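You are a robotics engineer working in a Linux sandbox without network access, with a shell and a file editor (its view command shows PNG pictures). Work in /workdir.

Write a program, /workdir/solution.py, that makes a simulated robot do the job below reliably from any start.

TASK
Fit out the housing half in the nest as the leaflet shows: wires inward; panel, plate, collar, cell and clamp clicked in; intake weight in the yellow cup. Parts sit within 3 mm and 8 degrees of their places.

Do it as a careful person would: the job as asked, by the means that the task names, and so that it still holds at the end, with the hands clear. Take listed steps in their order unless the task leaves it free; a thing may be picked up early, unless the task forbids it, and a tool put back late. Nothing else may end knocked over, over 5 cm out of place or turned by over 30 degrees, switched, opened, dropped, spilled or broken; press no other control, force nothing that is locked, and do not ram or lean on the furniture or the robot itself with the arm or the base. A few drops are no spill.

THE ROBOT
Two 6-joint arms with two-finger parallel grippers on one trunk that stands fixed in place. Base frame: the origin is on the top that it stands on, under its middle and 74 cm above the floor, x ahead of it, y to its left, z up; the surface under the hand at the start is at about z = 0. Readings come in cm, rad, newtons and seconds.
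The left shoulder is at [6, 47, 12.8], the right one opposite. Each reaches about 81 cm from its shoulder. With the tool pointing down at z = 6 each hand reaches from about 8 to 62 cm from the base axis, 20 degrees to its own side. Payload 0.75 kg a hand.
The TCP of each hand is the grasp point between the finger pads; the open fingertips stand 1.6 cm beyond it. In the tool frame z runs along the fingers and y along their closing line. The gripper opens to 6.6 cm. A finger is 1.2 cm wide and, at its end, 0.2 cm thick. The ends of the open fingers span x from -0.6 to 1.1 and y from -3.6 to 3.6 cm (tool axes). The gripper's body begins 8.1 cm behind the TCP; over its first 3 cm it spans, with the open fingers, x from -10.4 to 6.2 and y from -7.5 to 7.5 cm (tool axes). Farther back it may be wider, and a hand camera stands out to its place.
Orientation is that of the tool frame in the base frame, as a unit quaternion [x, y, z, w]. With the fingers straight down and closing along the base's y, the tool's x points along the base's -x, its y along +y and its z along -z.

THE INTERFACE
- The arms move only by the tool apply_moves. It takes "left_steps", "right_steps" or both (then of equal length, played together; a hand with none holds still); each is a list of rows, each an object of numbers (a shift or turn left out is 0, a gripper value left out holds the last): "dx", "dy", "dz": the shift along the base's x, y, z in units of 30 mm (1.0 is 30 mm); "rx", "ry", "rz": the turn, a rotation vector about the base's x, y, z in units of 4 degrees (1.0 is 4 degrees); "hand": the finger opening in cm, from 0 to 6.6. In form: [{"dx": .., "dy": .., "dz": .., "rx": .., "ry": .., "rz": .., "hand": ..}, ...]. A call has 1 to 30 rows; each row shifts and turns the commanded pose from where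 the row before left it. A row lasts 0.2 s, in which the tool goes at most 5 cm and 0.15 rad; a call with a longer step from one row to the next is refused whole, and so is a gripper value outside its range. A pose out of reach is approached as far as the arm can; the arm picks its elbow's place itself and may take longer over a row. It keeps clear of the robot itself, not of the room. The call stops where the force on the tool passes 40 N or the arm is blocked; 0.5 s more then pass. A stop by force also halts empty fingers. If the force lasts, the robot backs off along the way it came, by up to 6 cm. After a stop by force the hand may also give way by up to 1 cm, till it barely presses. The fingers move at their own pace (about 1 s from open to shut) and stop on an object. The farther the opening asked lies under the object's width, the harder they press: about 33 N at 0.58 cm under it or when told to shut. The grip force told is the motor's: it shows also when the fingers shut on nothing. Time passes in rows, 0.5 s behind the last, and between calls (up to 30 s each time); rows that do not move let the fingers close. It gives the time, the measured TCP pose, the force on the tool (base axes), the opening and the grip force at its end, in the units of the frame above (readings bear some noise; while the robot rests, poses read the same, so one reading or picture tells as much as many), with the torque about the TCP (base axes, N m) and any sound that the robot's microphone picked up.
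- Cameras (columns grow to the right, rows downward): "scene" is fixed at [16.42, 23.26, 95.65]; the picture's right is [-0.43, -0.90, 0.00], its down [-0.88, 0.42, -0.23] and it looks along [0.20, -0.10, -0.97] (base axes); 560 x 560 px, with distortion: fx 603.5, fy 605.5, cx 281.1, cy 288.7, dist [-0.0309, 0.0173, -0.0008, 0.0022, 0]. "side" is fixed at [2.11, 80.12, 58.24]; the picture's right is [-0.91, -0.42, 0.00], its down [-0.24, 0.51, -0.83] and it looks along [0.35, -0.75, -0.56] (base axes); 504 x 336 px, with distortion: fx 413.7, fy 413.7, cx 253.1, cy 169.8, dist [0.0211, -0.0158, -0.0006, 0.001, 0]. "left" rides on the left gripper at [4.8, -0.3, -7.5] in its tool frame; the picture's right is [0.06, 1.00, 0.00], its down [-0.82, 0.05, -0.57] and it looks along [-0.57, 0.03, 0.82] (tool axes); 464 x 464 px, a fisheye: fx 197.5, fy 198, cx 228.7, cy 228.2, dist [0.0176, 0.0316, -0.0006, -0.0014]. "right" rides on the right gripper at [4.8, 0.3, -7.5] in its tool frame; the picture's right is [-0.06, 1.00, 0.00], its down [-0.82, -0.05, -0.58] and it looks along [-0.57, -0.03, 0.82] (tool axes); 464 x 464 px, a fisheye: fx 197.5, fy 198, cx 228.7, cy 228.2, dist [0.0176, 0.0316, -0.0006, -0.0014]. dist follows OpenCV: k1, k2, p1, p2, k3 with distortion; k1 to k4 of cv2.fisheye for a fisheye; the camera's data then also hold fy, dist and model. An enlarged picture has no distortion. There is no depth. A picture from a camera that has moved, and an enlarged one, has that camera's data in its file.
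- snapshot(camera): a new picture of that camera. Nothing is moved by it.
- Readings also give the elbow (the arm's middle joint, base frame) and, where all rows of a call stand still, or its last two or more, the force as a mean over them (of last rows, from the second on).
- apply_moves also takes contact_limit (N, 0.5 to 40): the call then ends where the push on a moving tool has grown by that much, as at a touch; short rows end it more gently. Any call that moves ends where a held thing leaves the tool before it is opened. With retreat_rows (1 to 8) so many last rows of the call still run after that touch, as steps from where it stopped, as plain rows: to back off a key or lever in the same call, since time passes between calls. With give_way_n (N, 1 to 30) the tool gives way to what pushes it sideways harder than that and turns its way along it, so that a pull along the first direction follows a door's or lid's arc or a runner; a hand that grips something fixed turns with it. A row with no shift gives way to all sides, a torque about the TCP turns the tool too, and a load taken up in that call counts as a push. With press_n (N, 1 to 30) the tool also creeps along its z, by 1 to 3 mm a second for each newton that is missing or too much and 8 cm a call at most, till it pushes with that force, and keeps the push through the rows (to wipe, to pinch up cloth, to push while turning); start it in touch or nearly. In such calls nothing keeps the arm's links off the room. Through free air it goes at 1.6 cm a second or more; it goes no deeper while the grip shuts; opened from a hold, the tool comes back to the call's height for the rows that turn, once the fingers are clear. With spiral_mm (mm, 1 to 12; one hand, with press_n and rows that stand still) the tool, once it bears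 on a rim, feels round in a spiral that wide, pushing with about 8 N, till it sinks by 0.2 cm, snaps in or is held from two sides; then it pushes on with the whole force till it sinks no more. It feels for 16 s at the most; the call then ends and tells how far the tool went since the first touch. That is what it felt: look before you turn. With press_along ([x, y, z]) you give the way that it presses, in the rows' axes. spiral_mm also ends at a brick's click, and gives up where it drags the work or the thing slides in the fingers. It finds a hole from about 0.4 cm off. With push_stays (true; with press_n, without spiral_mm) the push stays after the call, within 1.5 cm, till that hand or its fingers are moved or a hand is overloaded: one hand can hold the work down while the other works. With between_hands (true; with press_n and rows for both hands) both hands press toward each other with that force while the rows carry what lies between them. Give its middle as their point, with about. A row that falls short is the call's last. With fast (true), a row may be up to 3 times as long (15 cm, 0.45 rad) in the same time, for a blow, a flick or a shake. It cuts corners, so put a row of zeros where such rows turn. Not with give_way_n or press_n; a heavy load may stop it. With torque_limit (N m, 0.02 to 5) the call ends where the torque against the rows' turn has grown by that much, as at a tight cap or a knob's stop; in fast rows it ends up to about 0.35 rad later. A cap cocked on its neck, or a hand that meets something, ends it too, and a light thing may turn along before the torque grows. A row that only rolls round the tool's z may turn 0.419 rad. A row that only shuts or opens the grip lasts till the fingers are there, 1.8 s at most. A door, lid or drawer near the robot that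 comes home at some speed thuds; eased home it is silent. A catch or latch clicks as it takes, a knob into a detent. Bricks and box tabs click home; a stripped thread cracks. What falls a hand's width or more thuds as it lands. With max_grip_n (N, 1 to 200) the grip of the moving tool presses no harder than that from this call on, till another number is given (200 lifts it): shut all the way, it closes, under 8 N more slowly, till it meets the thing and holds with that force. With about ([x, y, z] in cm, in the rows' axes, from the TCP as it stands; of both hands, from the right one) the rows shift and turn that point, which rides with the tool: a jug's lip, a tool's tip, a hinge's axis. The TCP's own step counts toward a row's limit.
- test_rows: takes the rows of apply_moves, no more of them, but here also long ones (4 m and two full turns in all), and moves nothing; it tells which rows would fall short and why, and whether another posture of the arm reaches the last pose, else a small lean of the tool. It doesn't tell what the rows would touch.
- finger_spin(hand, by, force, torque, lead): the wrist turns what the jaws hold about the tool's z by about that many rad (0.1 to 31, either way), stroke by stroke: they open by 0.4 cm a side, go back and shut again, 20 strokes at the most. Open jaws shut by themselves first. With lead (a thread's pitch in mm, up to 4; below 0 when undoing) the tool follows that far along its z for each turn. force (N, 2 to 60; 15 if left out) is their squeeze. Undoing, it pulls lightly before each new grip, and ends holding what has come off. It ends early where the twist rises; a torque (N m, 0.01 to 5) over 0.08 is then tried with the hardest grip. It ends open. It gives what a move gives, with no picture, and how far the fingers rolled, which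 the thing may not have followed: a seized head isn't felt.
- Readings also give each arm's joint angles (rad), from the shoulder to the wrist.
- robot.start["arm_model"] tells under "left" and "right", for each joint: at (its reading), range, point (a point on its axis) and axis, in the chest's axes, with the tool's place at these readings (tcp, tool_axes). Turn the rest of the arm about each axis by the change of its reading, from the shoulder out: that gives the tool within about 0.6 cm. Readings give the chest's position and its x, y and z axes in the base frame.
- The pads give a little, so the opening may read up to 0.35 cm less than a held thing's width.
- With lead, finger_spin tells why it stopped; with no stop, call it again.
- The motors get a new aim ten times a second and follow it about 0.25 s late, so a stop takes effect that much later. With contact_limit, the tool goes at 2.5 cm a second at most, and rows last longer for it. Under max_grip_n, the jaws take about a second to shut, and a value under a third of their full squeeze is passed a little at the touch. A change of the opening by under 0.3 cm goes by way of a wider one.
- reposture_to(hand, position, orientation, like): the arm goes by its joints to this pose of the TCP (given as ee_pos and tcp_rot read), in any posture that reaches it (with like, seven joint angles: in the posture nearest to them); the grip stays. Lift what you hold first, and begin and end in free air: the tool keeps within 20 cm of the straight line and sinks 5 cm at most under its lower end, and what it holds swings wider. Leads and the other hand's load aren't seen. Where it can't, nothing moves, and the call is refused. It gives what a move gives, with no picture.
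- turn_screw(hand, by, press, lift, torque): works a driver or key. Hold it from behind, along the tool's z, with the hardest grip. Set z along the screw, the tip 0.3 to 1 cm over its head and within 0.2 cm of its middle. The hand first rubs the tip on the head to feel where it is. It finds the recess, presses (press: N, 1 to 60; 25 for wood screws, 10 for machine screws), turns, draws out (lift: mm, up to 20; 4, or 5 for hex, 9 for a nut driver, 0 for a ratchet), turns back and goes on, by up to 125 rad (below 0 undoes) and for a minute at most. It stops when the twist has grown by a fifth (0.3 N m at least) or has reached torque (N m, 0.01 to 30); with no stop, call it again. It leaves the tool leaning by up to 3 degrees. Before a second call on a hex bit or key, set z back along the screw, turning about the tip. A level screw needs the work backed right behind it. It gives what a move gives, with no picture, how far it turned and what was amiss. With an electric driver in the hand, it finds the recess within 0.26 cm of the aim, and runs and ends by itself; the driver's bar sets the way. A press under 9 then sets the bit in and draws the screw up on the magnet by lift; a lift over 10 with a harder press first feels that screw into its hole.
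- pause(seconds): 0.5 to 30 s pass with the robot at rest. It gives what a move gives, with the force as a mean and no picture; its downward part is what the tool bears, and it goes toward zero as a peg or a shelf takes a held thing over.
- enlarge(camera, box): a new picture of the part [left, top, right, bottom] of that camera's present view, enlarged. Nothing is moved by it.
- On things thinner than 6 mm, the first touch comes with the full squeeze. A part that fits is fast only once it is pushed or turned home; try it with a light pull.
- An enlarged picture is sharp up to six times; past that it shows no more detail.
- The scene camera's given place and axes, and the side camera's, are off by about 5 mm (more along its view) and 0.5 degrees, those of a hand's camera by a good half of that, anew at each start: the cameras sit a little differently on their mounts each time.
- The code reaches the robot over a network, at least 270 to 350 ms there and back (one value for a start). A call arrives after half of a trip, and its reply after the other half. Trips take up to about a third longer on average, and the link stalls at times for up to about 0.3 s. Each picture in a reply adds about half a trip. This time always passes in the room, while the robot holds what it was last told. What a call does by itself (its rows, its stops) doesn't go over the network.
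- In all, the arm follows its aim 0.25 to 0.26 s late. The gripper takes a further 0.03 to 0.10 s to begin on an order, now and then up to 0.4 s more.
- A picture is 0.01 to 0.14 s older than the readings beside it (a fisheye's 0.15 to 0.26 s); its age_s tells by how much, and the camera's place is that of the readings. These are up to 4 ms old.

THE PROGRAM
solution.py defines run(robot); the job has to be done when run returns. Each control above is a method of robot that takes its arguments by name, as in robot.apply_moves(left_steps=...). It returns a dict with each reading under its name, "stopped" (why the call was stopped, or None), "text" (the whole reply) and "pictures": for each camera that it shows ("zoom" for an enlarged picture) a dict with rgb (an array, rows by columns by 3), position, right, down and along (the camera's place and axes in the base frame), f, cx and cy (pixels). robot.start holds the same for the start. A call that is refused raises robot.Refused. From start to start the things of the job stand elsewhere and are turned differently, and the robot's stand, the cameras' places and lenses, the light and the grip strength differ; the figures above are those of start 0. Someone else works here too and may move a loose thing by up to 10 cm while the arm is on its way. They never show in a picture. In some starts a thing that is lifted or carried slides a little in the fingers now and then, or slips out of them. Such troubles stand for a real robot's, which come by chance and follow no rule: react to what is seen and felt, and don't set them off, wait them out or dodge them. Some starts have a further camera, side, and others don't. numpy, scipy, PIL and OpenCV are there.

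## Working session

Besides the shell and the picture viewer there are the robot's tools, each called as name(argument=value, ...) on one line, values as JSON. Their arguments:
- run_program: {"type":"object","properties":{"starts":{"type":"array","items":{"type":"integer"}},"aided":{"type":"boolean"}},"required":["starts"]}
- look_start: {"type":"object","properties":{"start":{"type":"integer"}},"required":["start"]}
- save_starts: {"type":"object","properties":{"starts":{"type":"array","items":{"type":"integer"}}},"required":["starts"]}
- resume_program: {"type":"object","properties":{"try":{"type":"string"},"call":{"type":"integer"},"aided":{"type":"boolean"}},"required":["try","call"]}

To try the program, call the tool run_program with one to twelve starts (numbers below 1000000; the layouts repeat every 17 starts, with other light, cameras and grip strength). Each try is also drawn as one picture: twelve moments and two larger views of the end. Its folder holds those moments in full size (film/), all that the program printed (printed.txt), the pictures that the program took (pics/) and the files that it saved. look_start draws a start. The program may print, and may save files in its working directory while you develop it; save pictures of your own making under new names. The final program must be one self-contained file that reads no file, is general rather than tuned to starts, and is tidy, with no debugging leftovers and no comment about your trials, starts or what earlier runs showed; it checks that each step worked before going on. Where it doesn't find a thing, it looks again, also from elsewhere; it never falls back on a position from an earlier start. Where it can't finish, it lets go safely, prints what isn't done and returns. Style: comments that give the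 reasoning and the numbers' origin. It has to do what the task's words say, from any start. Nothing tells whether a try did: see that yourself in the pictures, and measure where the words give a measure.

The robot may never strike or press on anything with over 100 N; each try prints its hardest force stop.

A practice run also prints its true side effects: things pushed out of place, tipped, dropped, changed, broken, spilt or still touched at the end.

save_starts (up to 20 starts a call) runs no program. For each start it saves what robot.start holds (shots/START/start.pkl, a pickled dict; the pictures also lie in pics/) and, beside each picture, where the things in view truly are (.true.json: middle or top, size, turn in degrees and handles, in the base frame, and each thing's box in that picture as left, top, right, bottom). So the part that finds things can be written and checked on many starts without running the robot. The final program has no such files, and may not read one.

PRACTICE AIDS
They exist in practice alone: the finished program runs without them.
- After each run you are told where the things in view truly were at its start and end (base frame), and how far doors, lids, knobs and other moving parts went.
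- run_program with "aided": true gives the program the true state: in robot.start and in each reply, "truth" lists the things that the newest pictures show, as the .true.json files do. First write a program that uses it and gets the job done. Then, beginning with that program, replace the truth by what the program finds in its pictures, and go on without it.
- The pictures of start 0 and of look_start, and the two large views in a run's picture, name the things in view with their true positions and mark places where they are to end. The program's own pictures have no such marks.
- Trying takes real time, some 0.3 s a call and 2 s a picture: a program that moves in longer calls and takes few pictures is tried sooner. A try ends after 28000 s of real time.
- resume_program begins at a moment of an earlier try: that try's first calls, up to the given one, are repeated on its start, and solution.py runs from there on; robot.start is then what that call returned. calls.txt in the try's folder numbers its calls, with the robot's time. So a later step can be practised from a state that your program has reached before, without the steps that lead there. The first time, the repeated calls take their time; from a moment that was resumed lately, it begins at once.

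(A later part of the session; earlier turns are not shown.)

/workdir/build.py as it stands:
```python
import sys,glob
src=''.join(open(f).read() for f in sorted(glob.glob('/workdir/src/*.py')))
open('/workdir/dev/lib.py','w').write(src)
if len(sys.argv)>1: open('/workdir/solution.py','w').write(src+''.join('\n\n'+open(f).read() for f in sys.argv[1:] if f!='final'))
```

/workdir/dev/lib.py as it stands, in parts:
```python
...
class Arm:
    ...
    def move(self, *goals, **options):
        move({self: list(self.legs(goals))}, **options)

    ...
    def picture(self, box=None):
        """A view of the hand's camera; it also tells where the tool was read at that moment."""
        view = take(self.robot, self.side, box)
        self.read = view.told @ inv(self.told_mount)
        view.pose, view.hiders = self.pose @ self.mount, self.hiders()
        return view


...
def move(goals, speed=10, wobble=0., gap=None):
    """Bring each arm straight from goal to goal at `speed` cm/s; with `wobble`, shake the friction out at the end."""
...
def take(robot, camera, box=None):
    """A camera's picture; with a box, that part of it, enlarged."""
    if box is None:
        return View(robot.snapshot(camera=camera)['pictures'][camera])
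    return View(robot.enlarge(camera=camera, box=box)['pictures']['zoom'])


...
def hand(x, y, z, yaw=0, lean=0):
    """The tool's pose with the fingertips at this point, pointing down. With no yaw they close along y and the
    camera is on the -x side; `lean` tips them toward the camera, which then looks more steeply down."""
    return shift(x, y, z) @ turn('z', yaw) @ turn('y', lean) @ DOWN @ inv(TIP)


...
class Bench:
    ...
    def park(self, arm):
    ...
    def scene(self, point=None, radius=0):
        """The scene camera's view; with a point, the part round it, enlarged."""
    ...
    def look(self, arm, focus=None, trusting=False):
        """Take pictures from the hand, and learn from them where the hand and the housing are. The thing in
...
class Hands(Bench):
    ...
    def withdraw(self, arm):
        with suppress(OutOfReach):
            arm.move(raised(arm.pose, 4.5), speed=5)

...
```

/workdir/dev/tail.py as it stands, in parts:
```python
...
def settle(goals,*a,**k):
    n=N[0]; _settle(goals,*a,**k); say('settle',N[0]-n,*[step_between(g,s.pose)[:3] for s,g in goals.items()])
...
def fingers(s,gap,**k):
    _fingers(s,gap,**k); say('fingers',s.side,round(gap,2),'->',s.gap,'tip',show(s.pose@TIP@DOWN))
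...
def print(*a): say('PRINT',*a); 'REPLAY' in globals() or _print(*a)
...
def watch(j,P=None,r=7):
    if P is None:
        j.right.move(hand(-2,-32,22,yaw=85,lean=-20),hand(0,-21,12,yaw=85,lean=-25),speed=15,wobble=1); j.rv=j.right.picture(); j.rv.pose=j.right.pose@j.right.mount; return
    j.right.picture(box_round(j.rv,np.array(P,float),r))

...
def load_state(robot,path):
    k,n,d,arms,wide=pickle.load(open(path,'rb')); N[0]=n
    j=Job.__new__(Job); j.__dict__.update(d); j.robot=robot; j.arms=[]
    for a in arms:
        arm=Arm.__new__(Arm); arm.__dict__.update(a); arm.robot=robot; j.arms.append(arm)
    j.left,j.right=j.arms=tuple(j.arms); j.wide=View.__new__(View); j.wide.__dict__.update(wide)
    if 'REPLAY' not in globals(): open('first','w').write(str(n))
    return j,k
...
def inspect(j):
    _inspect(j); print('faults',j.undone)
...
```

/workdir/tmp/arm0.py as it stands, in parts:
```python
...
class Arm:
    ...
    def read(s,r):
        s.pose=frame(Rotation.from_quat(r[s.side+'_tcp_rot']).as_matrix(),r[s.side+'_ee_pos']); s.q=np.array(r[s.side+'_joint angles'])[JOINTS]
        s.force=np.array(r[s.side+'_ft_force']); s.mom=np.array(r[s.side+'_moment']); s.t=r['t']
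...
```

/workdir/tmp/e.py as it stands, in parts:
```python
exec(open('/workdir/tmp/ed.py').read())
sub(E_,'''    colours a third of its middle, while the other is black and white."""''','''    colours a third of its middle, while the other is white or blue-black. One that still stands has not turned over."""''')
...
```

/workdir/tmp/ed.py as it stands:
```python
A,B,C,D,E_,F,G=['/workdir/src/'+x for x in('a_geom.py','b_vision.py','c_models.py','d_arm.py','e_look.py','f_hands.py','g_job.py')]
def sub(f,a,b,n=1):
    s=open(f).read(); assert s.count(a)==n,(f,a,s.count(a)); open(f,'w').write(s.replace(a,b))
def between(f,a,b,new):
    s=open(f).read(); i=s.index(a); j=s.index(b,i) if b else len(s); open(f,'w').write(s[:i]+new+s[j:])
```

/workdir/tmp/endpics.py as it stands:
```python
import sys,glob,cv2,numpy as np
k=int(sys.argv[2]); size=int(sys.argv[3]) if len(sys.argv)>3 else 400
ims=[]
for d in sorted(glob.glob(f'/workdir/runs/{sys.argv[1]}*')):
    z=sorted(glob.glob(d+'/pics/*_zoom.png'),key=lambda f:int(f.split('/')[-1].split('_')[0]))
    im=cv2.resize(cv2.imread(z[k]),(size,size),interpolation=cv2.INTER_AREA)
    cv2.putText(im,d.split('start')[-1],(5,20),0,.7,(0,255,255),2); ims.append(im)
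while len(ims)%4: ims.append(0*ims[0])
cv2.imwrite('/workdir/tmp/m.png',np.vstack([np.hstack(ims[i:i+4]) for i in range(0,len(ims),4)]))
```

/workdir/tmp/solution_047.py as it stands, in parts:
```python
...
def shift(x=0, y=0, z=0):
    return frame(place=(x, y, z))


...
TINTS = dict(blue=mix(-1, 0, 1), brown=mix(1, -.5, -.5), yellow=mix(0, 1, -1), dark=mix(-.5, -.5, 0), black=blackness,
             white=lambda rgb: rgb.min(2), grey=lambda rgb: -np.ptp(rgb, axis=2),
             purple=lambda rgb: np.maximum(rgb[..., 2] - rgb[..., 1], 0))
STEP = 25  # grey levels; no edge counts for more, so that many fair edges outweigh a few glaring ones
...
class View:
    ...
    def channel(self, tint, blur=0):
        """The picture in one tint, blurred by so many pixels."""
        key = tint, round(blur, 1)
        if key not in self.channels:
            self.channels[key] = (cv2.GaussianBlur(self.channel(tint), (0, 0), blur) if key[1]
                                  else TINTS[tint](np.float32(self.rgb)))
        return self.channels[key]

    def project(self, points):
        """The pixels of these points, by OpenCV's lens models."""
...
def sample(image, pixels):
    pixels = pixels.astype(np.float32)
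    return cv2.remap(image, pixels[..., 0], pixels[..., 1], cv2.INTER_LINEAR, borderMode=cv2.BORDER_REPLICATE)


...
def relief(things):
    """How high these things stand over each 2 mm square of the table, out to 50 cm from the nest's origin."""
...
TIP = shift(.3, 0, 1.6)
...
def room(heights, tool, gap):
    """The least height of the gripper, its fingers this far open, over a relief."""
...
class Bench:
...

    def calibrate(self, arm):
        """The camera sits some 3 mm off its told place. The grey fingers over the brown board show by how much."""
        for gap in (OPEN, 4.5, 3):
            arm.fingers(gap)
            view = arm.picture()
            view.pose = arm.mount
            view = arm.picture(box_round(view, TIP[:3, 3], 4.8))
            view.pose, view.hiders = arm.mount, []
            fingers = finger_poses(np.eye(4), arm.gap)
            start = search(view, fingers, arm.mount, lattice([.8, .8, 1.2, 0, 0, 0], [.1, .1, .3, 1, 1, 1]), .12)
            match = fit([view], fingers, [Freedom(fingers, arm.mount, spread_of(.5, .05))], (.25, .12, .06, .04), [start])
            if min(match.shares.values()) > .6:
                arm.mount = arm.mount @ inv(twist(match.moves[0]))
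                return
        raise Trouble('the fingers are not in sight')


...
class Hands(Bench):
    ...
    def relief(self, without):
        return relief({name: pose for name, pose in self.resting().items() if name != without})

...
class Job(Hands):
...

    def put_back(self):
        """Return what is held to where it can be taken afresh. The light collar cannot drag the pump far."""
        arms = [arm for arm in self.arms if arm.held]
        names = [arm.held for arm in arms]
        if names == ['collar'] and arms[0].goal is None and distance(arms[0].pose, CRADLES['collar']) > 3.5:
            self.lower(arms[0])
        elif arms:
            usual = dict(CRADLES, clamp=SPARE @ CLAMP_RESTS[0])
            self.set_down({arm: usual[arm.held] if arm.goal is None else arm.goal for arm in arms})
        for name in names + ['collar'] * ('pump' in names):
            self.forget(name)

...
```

```bash
cd /workdir && cat > tmp/main.py <<'E'
def main(robot):
    j,k=load_state(robot,'/workdir/runs/044_start223/state_177.pkl')
    for a in j.arms: j.park(a)
    j.scene(); j.scene(np.array([2,0,0.]),13)
    for x in (22,27,32):
        for y in (-8,3,14,25): j.scene(np.array([x,y,(x-20)*1.2]),8)
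    take(robot,'left'); take(robot,'right')
E
python3 build.py dev/tail.py tmp/main.py
```

```text
(no output)
```

resume_program(try="044_start223", call=177, aided=true)

```text
start 223: the program ran to its end; ended at 475 s after 18 calls; force stops 0; side effects: none; picture: runs/048_start223/film.png
truly, at the start (base frame, cm): bare housing half middle [40.2, 36.0, 0.8], turned -92.0 degrees; leaded pump middle [46.7, 9.7, 3.0], turned -90.0 degrees; piped intake weight middle [40.7, -3.6, 1.7], turned 90.0 degrees; leaded switch panel middle [46.7, 19.4, 3.0], turned -90.0 degrees; leaded lamp plate middle [46.7, 0.5, 3.0], turned -90.0 degrees; leaded battery cell middle [41.7, 13.8, 2.5], turned -180.0 degrees; piped bottle collar middle [44.3, 4.2, 3.0], turned -90.0 degrees; pump clamp middle [25.4, 33.0, 1.3], turned -85.0 degrees; crank case middle [35.5, -13.5, 3.6], turned -90.0 degrees; large motor middle [44.0, -13.5, 3.2], turned -90.0 degrees; short intake tube middle [41.2, 1.4, 2.0]; diaphragm holder middle [27.0, -16.5, 0.7], turned -90.0 degrees; wobble plate middle [37.0, -21.5, 0.9], turned -90.0 degrees; short feed tube middle [46.9, 5.0, 3.3]; black cell wire middle [43.6, 11.7, 1.7]; red cell wire middle [43.4, 12.2, 1.7]
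truly, at the end (base frame, cm): bare housing half middle [29.5, 10.1, 2.0], turned -91.0 degrees; leaded pump middle [35.4, 9.8, 3.0], turned -90.0 degrees; piped intake weight middle [29.5, -3.6, 1.7], turned 91.0 degrees; leaded switch panel middle [35.5, 19.4, 3.0], turned -91.0 degrees; leaded lamp plate middle [35.3, 0.6, 3.0], turned -89.0 degrees; leaded battery cell middle [25.6, 18.4, 2.5], turned -90.0 degrees; piped bottle collar middle [32.9, 4.3, 3.0], turned -90.0 degrees; pump clamp middle [35.4, 11.4, 3.4], turned -90.0 degrees; diaphragm holder middle [27.0, -16.5, 0.7], turned -90.0 degrees; wobble plate middle [37.0, -21.5, 0.9], turned -90.0 degrees; crank case middle [35.5, -13.5, 3.6], turned -90.0 degrees; brass cam middle [45.0, -21.5, 0.6], turned -90.0 degrees; valve plate middle [44.5, -43.5, 0.6], turned -90.0 degrees; large motor middle [44.0, -13.5, 3.2], turned -90.0 degrees; short intake tube middle [30.0, 1.5, 2.0]
```

```bash
cd /workdir && ls runs/048_start223/pics/*.png | xargs -n1 basename | tr '\n' ' '; python3 - <<'E'
import glob,cv2,numpy as np
z=sorted(glob.glob('/workdir/runs/048_start223/pics/*_zoom.png'))
ims=[cv2.resize(cv2.imread(f),(450,450),interpolation=cv2.INTER_AREA) for f in z[1:13]]
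cv2.imwrite('/workdir/tmp/m.png',np.vstack([np.hstack(ims[i:i+4][::-1]) for i in (8,4,0)]))
cv2.imwrite('/workdir/tmp/a.png',cv2.imread(z[0]))
E
```

```text
219_scene.png 220_zoom.png 221_zoom.png 222_zoom.png 223_zoom.png 224_zoom.png 225_zoom.png 226_zoom.png 227_zoom.png 228_zoom.png 229_zoom.png 230_zoom.png 231_zoom.png 232_zoom.png 233_left.png 234_right.png 
```

View /workdir/tmp/m.png

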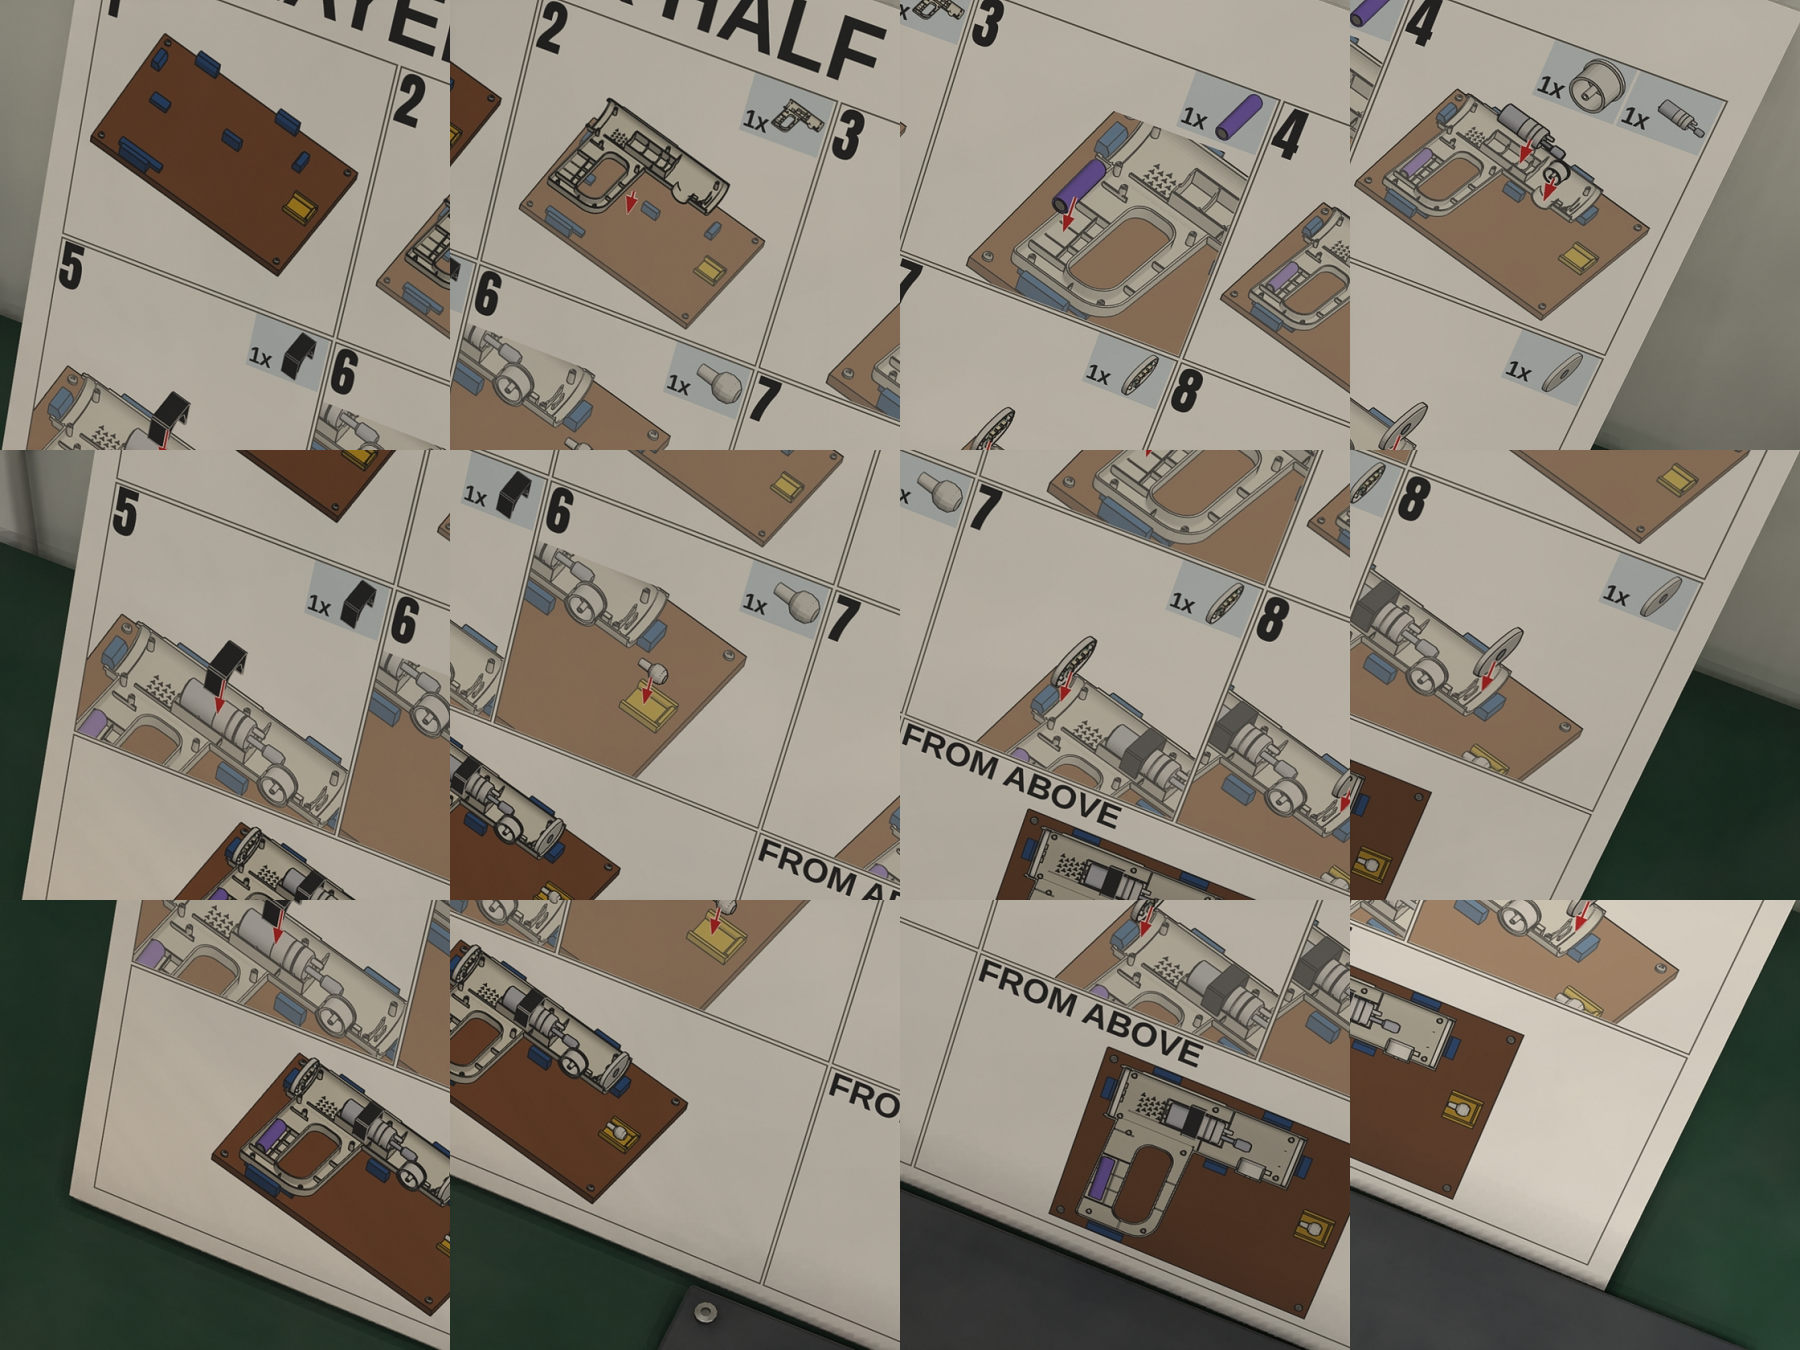

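View /workdir/tmp/a.png

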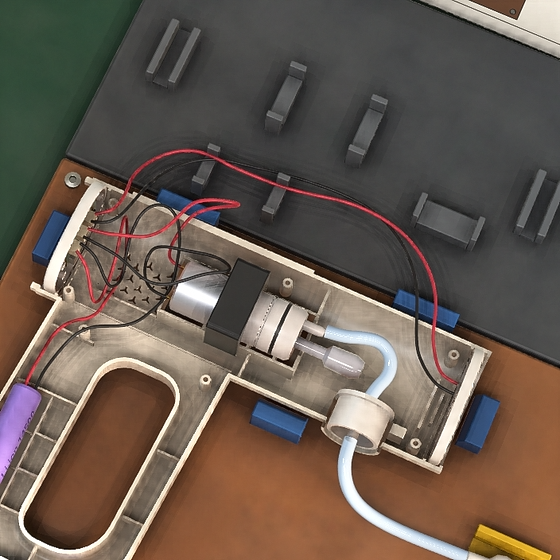

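```bash
cd /workdir && cat > tmp/main.py <<'E'
def main(robot):
    j,k=load_state(robot,'/workdir/runs/044_start223/state_177.pkl')
    a=j.left; watch(j)
    def at(x,y,z): return hand(x,y,z,90,20)
    a.move(at(6.8,-1.5,4),at(6.8,-1.5,1.5),gap=4,wobble=1.3); j.look(a)
    settle({a:at(6.8,-1.5,-1.85)},.2,1); watch(j,(4,0,0),11)
    a.fingers(0); a.picture(); watch(j,(4,0,0),11)
    for p in ((5.5,-1.5,2),(2,-1.5,4),(-1,-1.5,3),(-2.2,-1.5,1)):
        try: a.move(at(*p),speed=4)
        except Trouble as t: print(t)
        watch(j,(2,0,0),11)
    a.fingers(1.2); watch(j,(2,0,0),11); j.withdraw(a); watch(j,(2,0,0),11)
    for a in j.arms: j.park(a)
    j.scene(np.array([1,0,0.]),12); robot.pause(seconds=20); j.scene(np.array([1,0,0.]),12)
E
python3 build.py dev/tail.py tmp/main.py; cat > tmp/zz.py <<'E'
import sys,glob,cv2,numpy as np
d=sorted(glob.glob('/workdir/runs/'+(sys.argv[1] if len(sys.argv)>1 else '')+'*'))[-1]
cols=int(sys.argv[2]) if len(sys.argv)>2 else 4; size=int(sys.argv[3]) if len(sys.argv)>3 else 400
z=sorted(glob.glob(d+'/pics/*_zoom.png'))
if len(sys.argv)>4: z=eval('z['+sys.argv[4]+']')
ims=[cv2.resize(cv2.imread(f),(size,size),interpolation=cv2.INTER_AREA) for f in z]
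while len(ims)%cols: ims.append(0*ims[0])
cv2.imwrite('/workdir/tmp/m.png',np.vstack([np.hstack(ims[i:i+cols]) for i in range(0,len(ims),cols)])); print(d,len(z))
E
```

```text
(no output)
```

resume_program(try="044_start223", call=177, aided=true)

```text
start 223: the program ran to its end; ended at 552 s after 32 calls; force stops 0; side effects: none; picture: runs/049_start223/film.png
truly, at the start (base frame, cm): bare housing half middle [40.2, 36.0, 0.8], turned -92.0 degrees; leaded pump middle [46.7, 9.7, 3.0], turned -90.0 degrees; piped intake weight middle [40.7, -3.6, 1.7], turned 90.0 degrees; leaded switch panel middle [46.7, 19.4, 3.0], turned -90.0 degrees; leaded lamp plate middle [46.7, 0.5, 3.0], turned -90.0 degrees; leaded battery cell middle [41.7, 13.8, 2.5], turned -180.0 degrees; piped bottle collar middle [44.3, 4.2, 3.0], turned -90.0 degrees; pump clamp middle [25.4, 33.0, 1.3], turned -85.0 degrees; crank case middle [35.5, -13.5, 3.6], turned -90.0 degrees; large motor middle [44.0, -13.5, 3.2], turned -90.0 degrees; short intake tube middle [41.2, 1.4, 2.0]; diaphragm holder middle [27.0, -16.5, 0.7], turned -90.0 degrees; wobble plate middle [37.0, -21.5, 0.9], turned -90.0 degrees; short feed tube middle [46.9, 5.0, 3.3]; black cell wire middle [43.6, 11.7, 1.7]; red cell wire middle [43.4, 12.2, 1.7]
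truly, at the end (base frame, cm): bare housing half middle [29.5, 10.1, 2.0], turned -90.0 degrees; leaded pump middle [35.5, 9.8, 3.0], turned -90.0 degrees; piped intake weight middle [29.5, -3.6, 1.7], turned 91.0 degrees; leaded switch panel middle [35.5, 19.4, 3.0], turned -91.0 degrees; leaded lamp plate middle [35.4, 0.6, 3.0], turned -89.0 degrees; leaded battery cell middle [25.6, 18.4, 2.5], turned -90.0 degrees; piped bottle collar middle [33.0, 4.3, 3.0], turned -90.0 degrees; pump clamp middle [35.4, 11.4, 3.4], turned -90.0 degrees; diaphragm holder middle [27.0, -16.5, 0.7], turned -90.0 degrees; wobble plate middle [37.0, -21.5, 0.9], turned -90.0 degrees; crank case middle [35.5, -13.5, 3.6], turned -90.0 degrees; valve plate middle [44.5, -43.5, 0.6], turned -90.0 degrees; brass cam middle [45.0, -21.5, 0.6], turned -90.0 degrees; large motor middle [44.0, -13.5, 3.2], turned -90.0 degrees; pump head middle [44.5, -52.5, 1.2], turned -90.0 degrees; short intake tube middle [30.0, 1.5, 2.0]
```

```bash
cd /workdir && python3 tmp/zz.py 049 && ./LL 049 0 | tail -20
```

```text
/workdir/runs/049_start223 10
187 settle 3 [-0.11 -0.02 0.15]
189 fingers left 0 -> 0.02 tip [6.86 -1.54 -1.7 -0.27 20.09 90.07]
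200 fingers left 1.2 -> 1.23 tip [-1.74 -1.37 0.84 -0.18 19.53 90.2]
```

View /workdir/tmp/m.png

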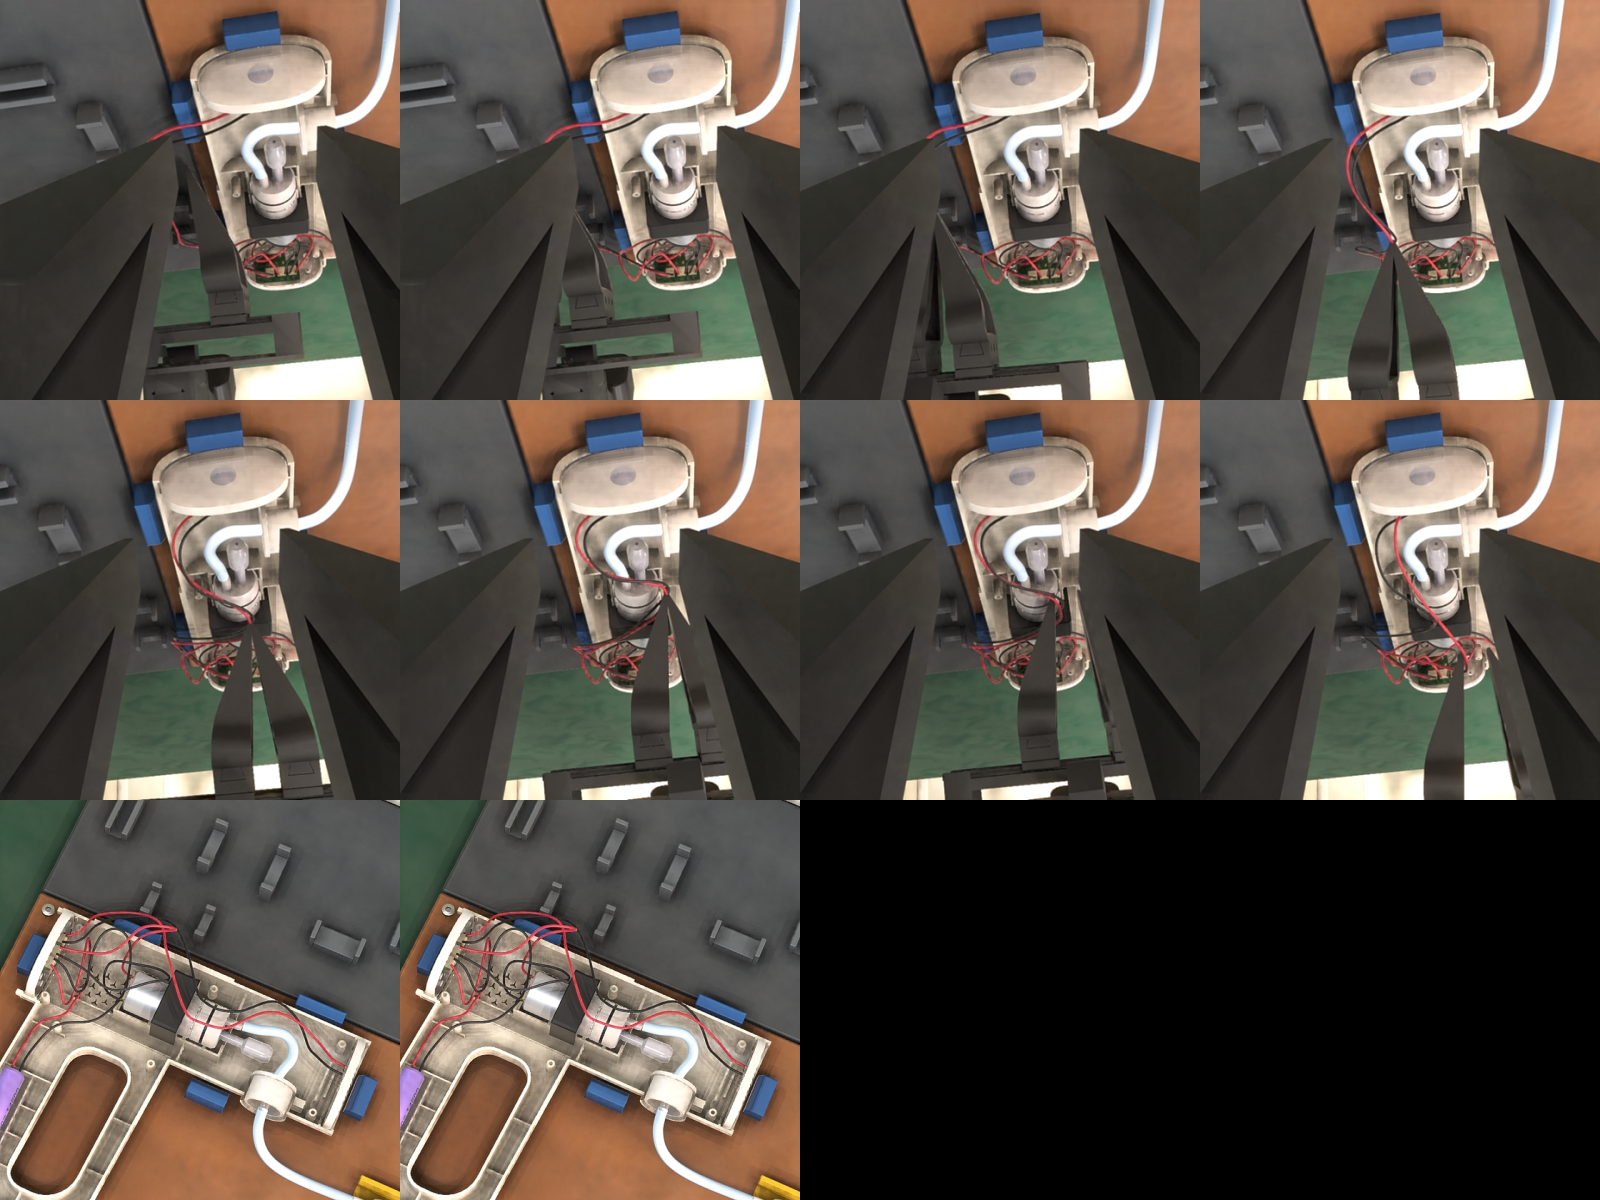

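```bash
cd /workdir
python3 - <<'E'
exec(open('/workdir/tmp/ed.py').read())
sub(B,'''             purple=lambda rgb: np.maximum(rgb[..., 2] - rgb[..., 1], 0))''','''             purple=lambda rgb: np.maximum(rgb[..., 2] - rgb[..., 1], 0),
             red=lambda rgb: np.minimum(rgb @ np.float32([1, -3, 2]), rgb @ np.float32([1, 0, -1])))''')
sub(E_,'''    def calibrate(self, arm):''','''    def stray_wire(self):
        """The points of red wire that hang out over the barrel's far rim. Each black wire runs beside a red one."""
        for arm in self.arms:
            self.park(arm)
        view = self.scene(np.array([4, 0, 0]), 11)
        plan = np.stack(np.meshgrid(np.arange(3.6, 14, .05), np.arange(-10, 10, .05), 0), -1)[:, :, 0]
        return plan[sample(view.channel('red', .7), view.project(plan)) > 45]

    def calibrate(self, arm):''')
sub(G,'''    def put_back(self):''','''    def tuck_wires(self):
        """Slack is pinched where it hangs farthest out, and drawn across the barrel."""
        arm = self.left
        for _ in range(5):
            stray = self.stray_wire()
            print('stray', len(stray), stray[stray[:, 0].argmax()] if len(stray) else '')
            if len(stray) < 10:
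                return
            outer, y = stray[:, 0].max() + 1, np.median(stray[stray[:, 0] > stray[:, 0].max() - .3, 1])
            heights, pinches = self.relief(None), []
            for inner in (3.6, 4.6):
                gap = min(outer - inner, 6)
                for aside in np.arange(-2, 2.1, .5):
                    tool = hand(outer - gap / 2, y + aside, 0, 90, 20)
                    fall = min(room(heights, tool, gap * part) for part in np.linspace(0, 1, 9)) - .2
                    pinches.append((abs(aside) - fall * (outer > 7) * 2 - min(fall, .3) * 5 + inner, gap, shift(z=-fall) @ tool))
            _, gap, tool = min(pinches, key=lambda pinch: pinch[0])
            arm.move(shift(z=7) @ tool, shift(z=4) @ tool, gap=gap, wobble=1.3, speed=15)
            self.look(arm)
            settle({arm: tool}, .25, 1)
            arm.fingers(0)
            y = np.clip((tool @ TIP)[1, 3], -3.2, 6)
            laid = hand(-2.5, y, 0, 90, 20)
            laid = shift(z=.5 - min(room(heights, laid, gap) for gap in np.linspace(0, 4, 9))) @ laid
            arm.move(hand(4, y, 2.5, 90, 20), hand(-1, y, 3, 90, 20), laid, speed=5)
            arm.fingers(4)
            self.withdraw(arm)

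    def put_back(self):''')
E
cat > tmp/main.py <<'E'
def main(robot):
    j,k=load_state(robot,'/workdir/runs/044_start223/state_177.pkl')
    j.tuck_wires(); j.stray_wire(); j.inspect()
E
python3 build.py dev/tail.py tmp/main.py; python3 - <<'E'
import glob,cv2,numpy as np,sys
sys.path.insert(0,'/workdir/dev'); from lib import TINTS
ims=[]
for d in sorted(glob.glob('/workdir/runs/047*')):
    z=sorted(glob.glob(d+'/pics/*_zoom.png'),key=lambda f:int(f.split('/')[-1].split('_')[0]))
    rgb=np.float32(cv2.imread(z[-2])[...,::-1]); c=cv2.GaussianBlur(TINTS['red'](rgb),(0,0),.9)
    im=np.uint8(rgb[...,::-1]*.5); im[c>25]=(255,0,0); im[c>45]=(0,255,255); ims.append(cv2.resize(im,(330,330),interpolation=cv2.INTER_AREA))
cv2.imwrite('/workdir/tmp/a.png',np.vstack([np.hstack(ims[i:i+4]) for i in range(0,12,4)]))
E
```

```text
(no output)
```

View /workdir/tmp/a.png

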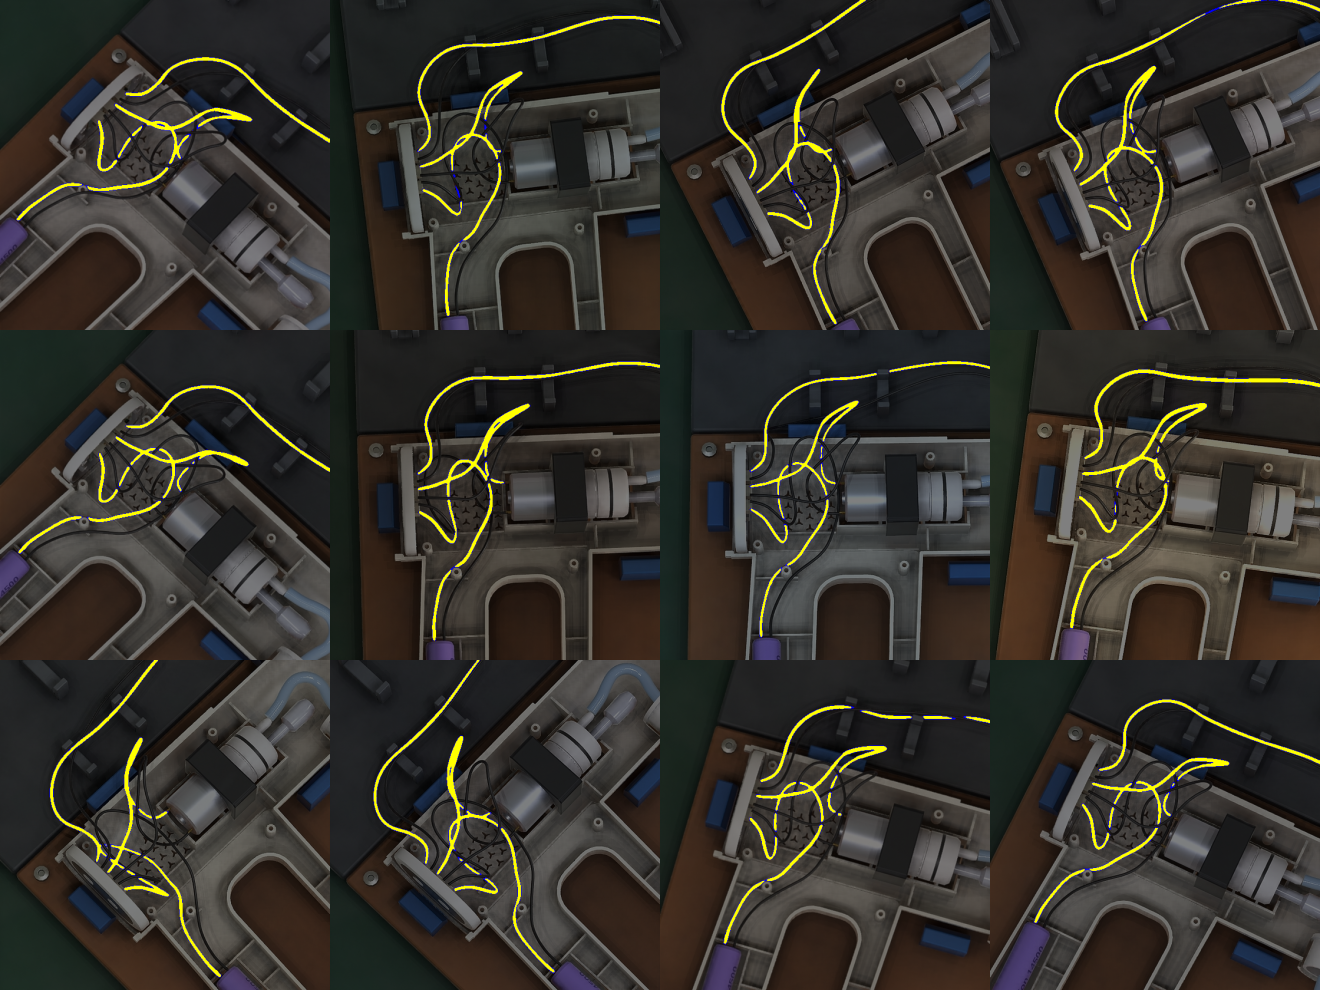

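```bash
cd /workdir && sed -i "s/view.project(plan)) > 45\]/view.project(plan)) > 30]/" src/e_look.py && python3 build.py dev/tail.py tmp/main.py
```

```text
(no output)
```

resume_program(try="044_start223", call=177, aided=true)

```text
start 223: the program ran to its end; ended at 644 s after 63 calls; force stops 0; side effects: none; picture: runs/050_start223/film.png
truly, at the start (base frame, cm): bare housing half middle [40.2, 36.0, 0.8], turned -92.0 degrees; leaded pump middle [46.7, 9.7, 3.0], turned -90.0 degrees; piped intake weight middle [40.7, -3.6, 1.7], turned 90.0 degrees; leaded switch panel middle [46.7, 19.4, 3.0], turned -90.0 degrees; leaded lamp plate middle [46.7, 0.5, 3.0], turned -90.0 degrees; leaded battery cell middle [41.7, 13.8, 2.5], turned -180.0 degrees; piped bottle collar middle [44.3, 4.2, 3.0], turned -90.0 degrees; pump clamp middle [25.4, 33.0, 1.3], turned -85.0 degrees; crank case middle [35.5, -13.5, 3.6], turned -90.0 degrees; large motor middle [44.0, -13.5, 3.2], turned -90.0 degrees; short intake tube middle [41.2, 1.4, 2.0]; diaphragm holder middle [27.0, -16.5, 0.7], turned -90.0 degrees; wobble plate middle [37.0, -21.5, 0.9], turned -90.0 degrees; short feed tube middle [46.9, 5.0, 3.3]; black cell wire middle [43.6, 11.7, 1.7]; red cell wire middle [43.4, 12.2, 1.7]
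truly, at the end (base frame, cm): bare housing half middle [29.4, 10.1, 2.0], turned -90.0 degrees; leaded pump middle [35.4, 9.9, 3.0], turned -91.0 degrees; piped intake weight middle [29.5, -3.6, 1.7], turned 91.0 degrees; leaded switch panel middle [35.4, 19.5, 3.0], turned -90.0 degrees; leaded lamp plate middle [35.3, 0.6, 3.0], turned -89.0 degrees; leaded battery cell middle [25.5, 18.4, 2.5], turned -90.0 degrees; piped bottle collar middle [32.9, 4.3, 3.0], turned -90.0 degrees; pump clamp middle [35.4, 11.4, 3.4], turned -90.0 degrees; diaphragm holder middle [27.0, -16.5, 0.7], turned -90.0 degrees; wobble plate middle [37.0, -21.5, 0.9], turned -90.0 degrees; crank case middle [35.5, -13.5, 3.6], turned -90.0 degrees; brass cam middle [45.0, -21.5, 0.6], turned -90.0 degrees; valve plate middle [44.5, -43.5, 0.6], turned -90.0 degrees; large motor middle [44.0, -13.5, 3.2], turned -90.0 degrees; pump head middle [44.5, -52.5, 1.2], turned -90.0 degrees; short intake tube middle [30.0, 1.5, 2.0]
stray 2114 [ 7.05 -2.15  0.  ]
stray 862 [5.   4.55 0.  ]
stray 624 [4.7  4.35 0.  ]
stray 486 [4.75 4.2  0.  ]
stray 494 [4.75 4.2  0.  ]
faults []
```

```bash
cd /workdir; python3 tmp/zz.py 050 3 500 :-3 && ./LL 050 0 | tail -32
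```

```text
/workdir/runs/050_start223 6
180 PRINT stray 2114 [7.05 -2.15 0]
185 settle 2 [0.09 0.04 0.04]
186 fingers left 0 -> 0.0 tip [6.43 -1.93 -1.66 -0.19 20.21 89.95]
188 fingers left 4 -> 3.99 tip [-2.3 -1.92 1.68 -0.06 19.6 89.75]
192 PRINT stray 862 [5 4.55 0]
197 settle 2 [-0.14 0.08 -0.07]
198 fingers left 0 -> 0.0 tip [4.64 4.89 -0.32 0.16 19.87 90.26]
200 fingers left 4 -> 4.01 tip [-2.31 4.89 1.27 0.1 19.33 89.7]
204 PRINT stray 624 [4.7 4.35 0]
208 settle 1 [0 -0.06 0.2]
209 fingers left 0 -> 0.0 tip [4.64 4.79 -0.07 -0.09 20.18 89.81]
211 fingers left 4 -> 4.0 tip [-2.36 4.95 1.39 0.12 19.47 89.88]
215 PRINT stray 486 [4.75 4.2 0]
219 settle 1 [-0.02 0.07 0]
220 fingers left 0 -> 0.0 tip [4.57 4.81 -0.26 0.28 19.88 89.93]
222 fingers left 4 -> 4.01 tip [-2.25 4.8 1.57 -0.16 19.32 90.04]
226 PRINT stray 494 [4.75 4.2 0]
230 settle 1 [0.04 0.09 0]
231 fingers left 0 -> 0.02 tip [4.73 4.79 -0.26 -0.16 20 90.35]
233 fingers left 4 -> 4.02 tip [-2.27 4.7 1.31 0.23 19.54 90.03]
240 fit 6 v3 h0.95[-0.1 0.08 -0.33] weight 1.00/45 [-5.99 -14.01 -1.27 0 0 0.72] n0.86
240 PRINT faults []
```

View /workdir/tmp/m.png

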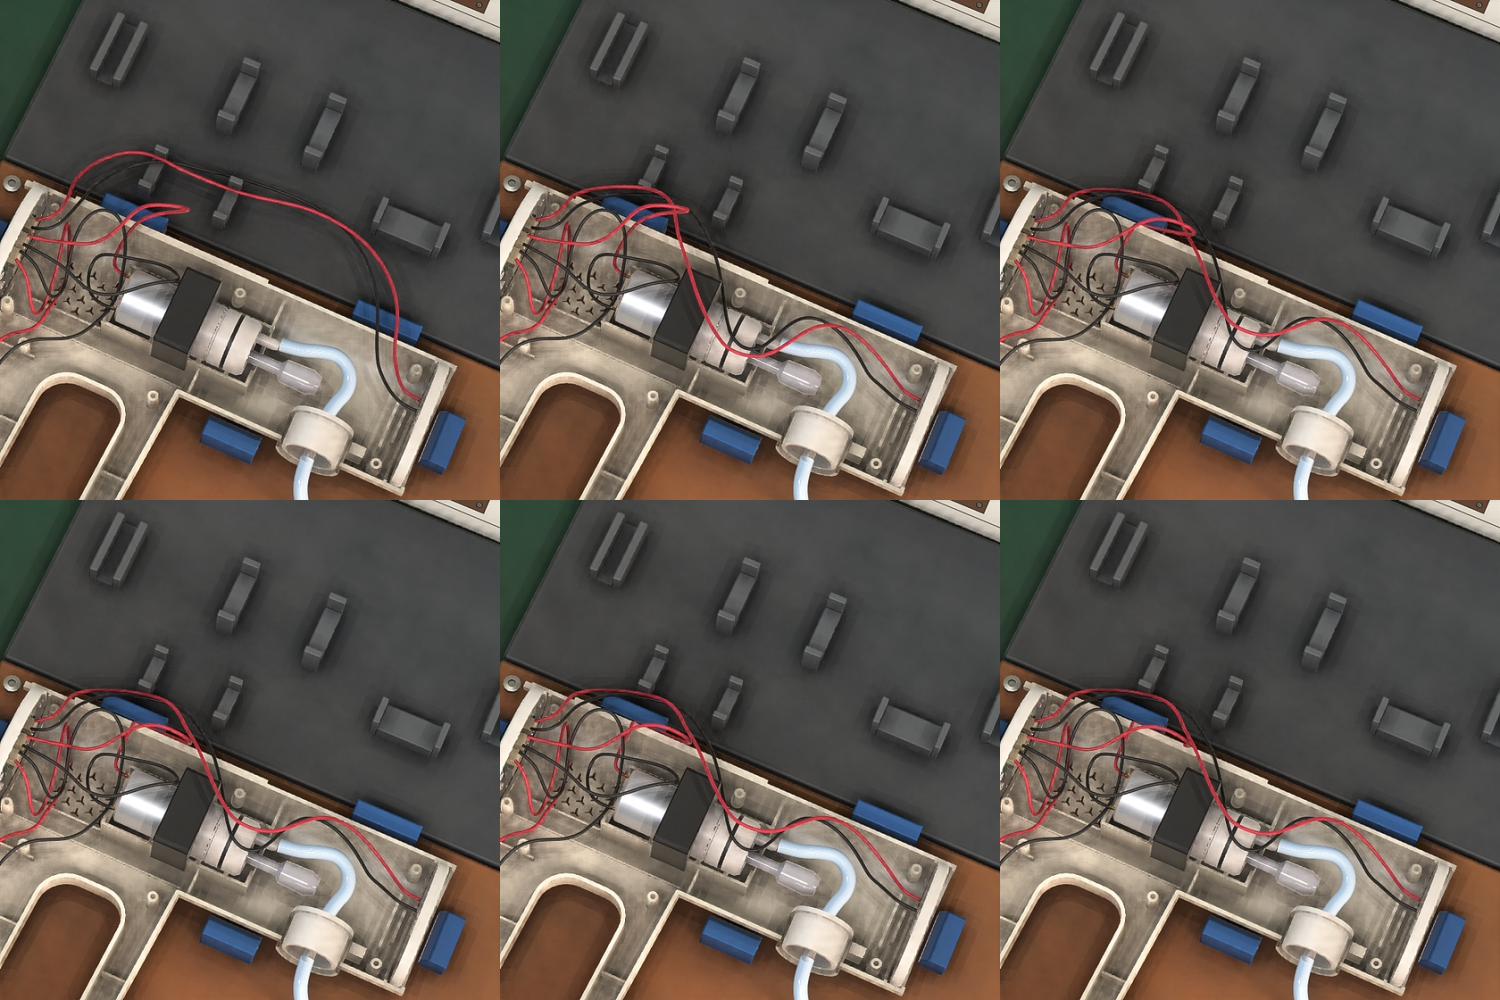

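```bash
cd /workdir && sed -i 's/hand(0,-21,12,yaw=85,lean=-25)/hand(1,-16,11,yaw=85,lean=-42)/' dev/tail.py && cat > tmp/main.py <<'E'
def main(robot):
    j,k=load_state(robot,'/workdir/runs/044_start223/state_177.pkl')
    a=j.left; watch(j)
    def at(x,y,z): return hand(x,y,z,90,20)
    def w(): watch(j,(1.5,4,1.5),6.5)
    a.move(at(6.4,-1.5,4),at(6.4,-1.5,1.5),gap=3.6,wobble=1.3); j.look(a)
    settle({a:at(6.4,-1.5,-1.75)},.2,1); a.fingers(0)
    a.move(at(4,-1.5,2.5),at(-1,-1.5,3),at(-2.5,-1.5,1.5),speed=5); a.fingers(4); j.withdraw(a)
    a.move(at(4.8,5,5),gap=2.4,wobble=1.3); w()
    settle({a:at(4.8,5,-.3)},.25,1); w(); a.fingers(0); w()
    for p in ((4,5,2),(1,5,2.2),(-2.5,5,1)):
        a.move(at(*p),speed=4); w()
    a.fingers(4); w(); j.withdraw(a); w()
    j.stray_wire()
E
python3 build.py dev/tail.py tmp/main.py
```

```text
(no output)
```

resume_program(try="044_start223", call=177, aided=true)

```text
start 223: the program ran to its end; ended at 541 s after 32 calls; force stops 0; side effects: none; picture: runs/051_start223/film.png
truly, at the start (base frame, cm): bare housing half middle [40.2, 36.0, 0.8], turned -92.0 degrees; leaded pump middle [46.7, 9.7, 3.0], turned -90.0 degrees; piped intake weight middle [40.7, -3.6, 1.7], turned 90.0 degrees; leaded switch panel middle [46.7, 19.4, 3.0], turned -90.0 degrees; leaded lamp plate middle [46.7, 0.5, 3.0], turned -90.0 degrees; leaded battery cell middle [41.7, 13.8, 2.5], turned -180.0 degrees; piped bottle collar middle [44.3, 4.2, 3.0], turned -90.0 degrees; pump clamp middle [25.4, 33.0, 1.3], turned -85.0 degrees; crank case middle [35.5, -13.5, 3.6], turned -90.0 degrees; large motor middle [44.0, -13.5, 3.2], turned -90.0 degrees; short intake tube middle [41.2, 1.4, 2.0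]; diaphragm holder middle [27.0, -16.5, 0.7], turned -90.0 degrees; wobble plate middle [37.0, -21.5, 0.9], turned -90.0 degrees; short feed tube middle [46.9, 5.0, 3.3]; black cell wire middle [43.6, 11.7, 1.7]; red cell wire middle [43.4, 12.2, 1.7]
truly, at the end (base frame, cm): bare housing half middle [29.5, 10.1, 2.0], turned -91.0 degrees; leaded pump middle [35.4, 9.8, 3.0], turned -91.0 degrees; piped intake weight middle [29.5, -3.6, 1.7], turned 91.0 degrees; leaded switch panel middle [35.5, 19.4, 3.0], turned -91.0 degrees; leaded lamp plate middle [35.3, 0.6, 3.0], turned -89.0 degrees; leaded battery cell middle [25.6, 18.4, 2.5], turned -90.0 degrees; piped bottle collar middle [32.9, 4.3, 3.0], turned -90.0 degrees; pump clamp middle [35.4, 11.4, 3.4], turned -90.0 degrees; diaphragm holder middle [27.0, -16.5, 0.7], turned -90.0 degrees; wobble plate middle [37.0, -21.5, 0.9], turned -90.0 degrees; crank case middle [35.5, -13.5, 3.6], turned -90.0 degrees; valve plate middle [44.5, -43.5, 0.6], turned -90.0 degrees; brass cam middle [45.0, -21.5, 0.6], turned -90.0 degrees; large motor middle [44.0, -13.5, 3.2], turned -90.0 degrees; pump head middle [44.5, -52.5, 1.2], turned -90.0 degrees; short intake tube middle [30.0, 1.5, 2.0]
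```

```bash
cd /workdir; python3 tmp/zz.py 051 3 450
```

```text
/workdir/runs/051_start223 9
```

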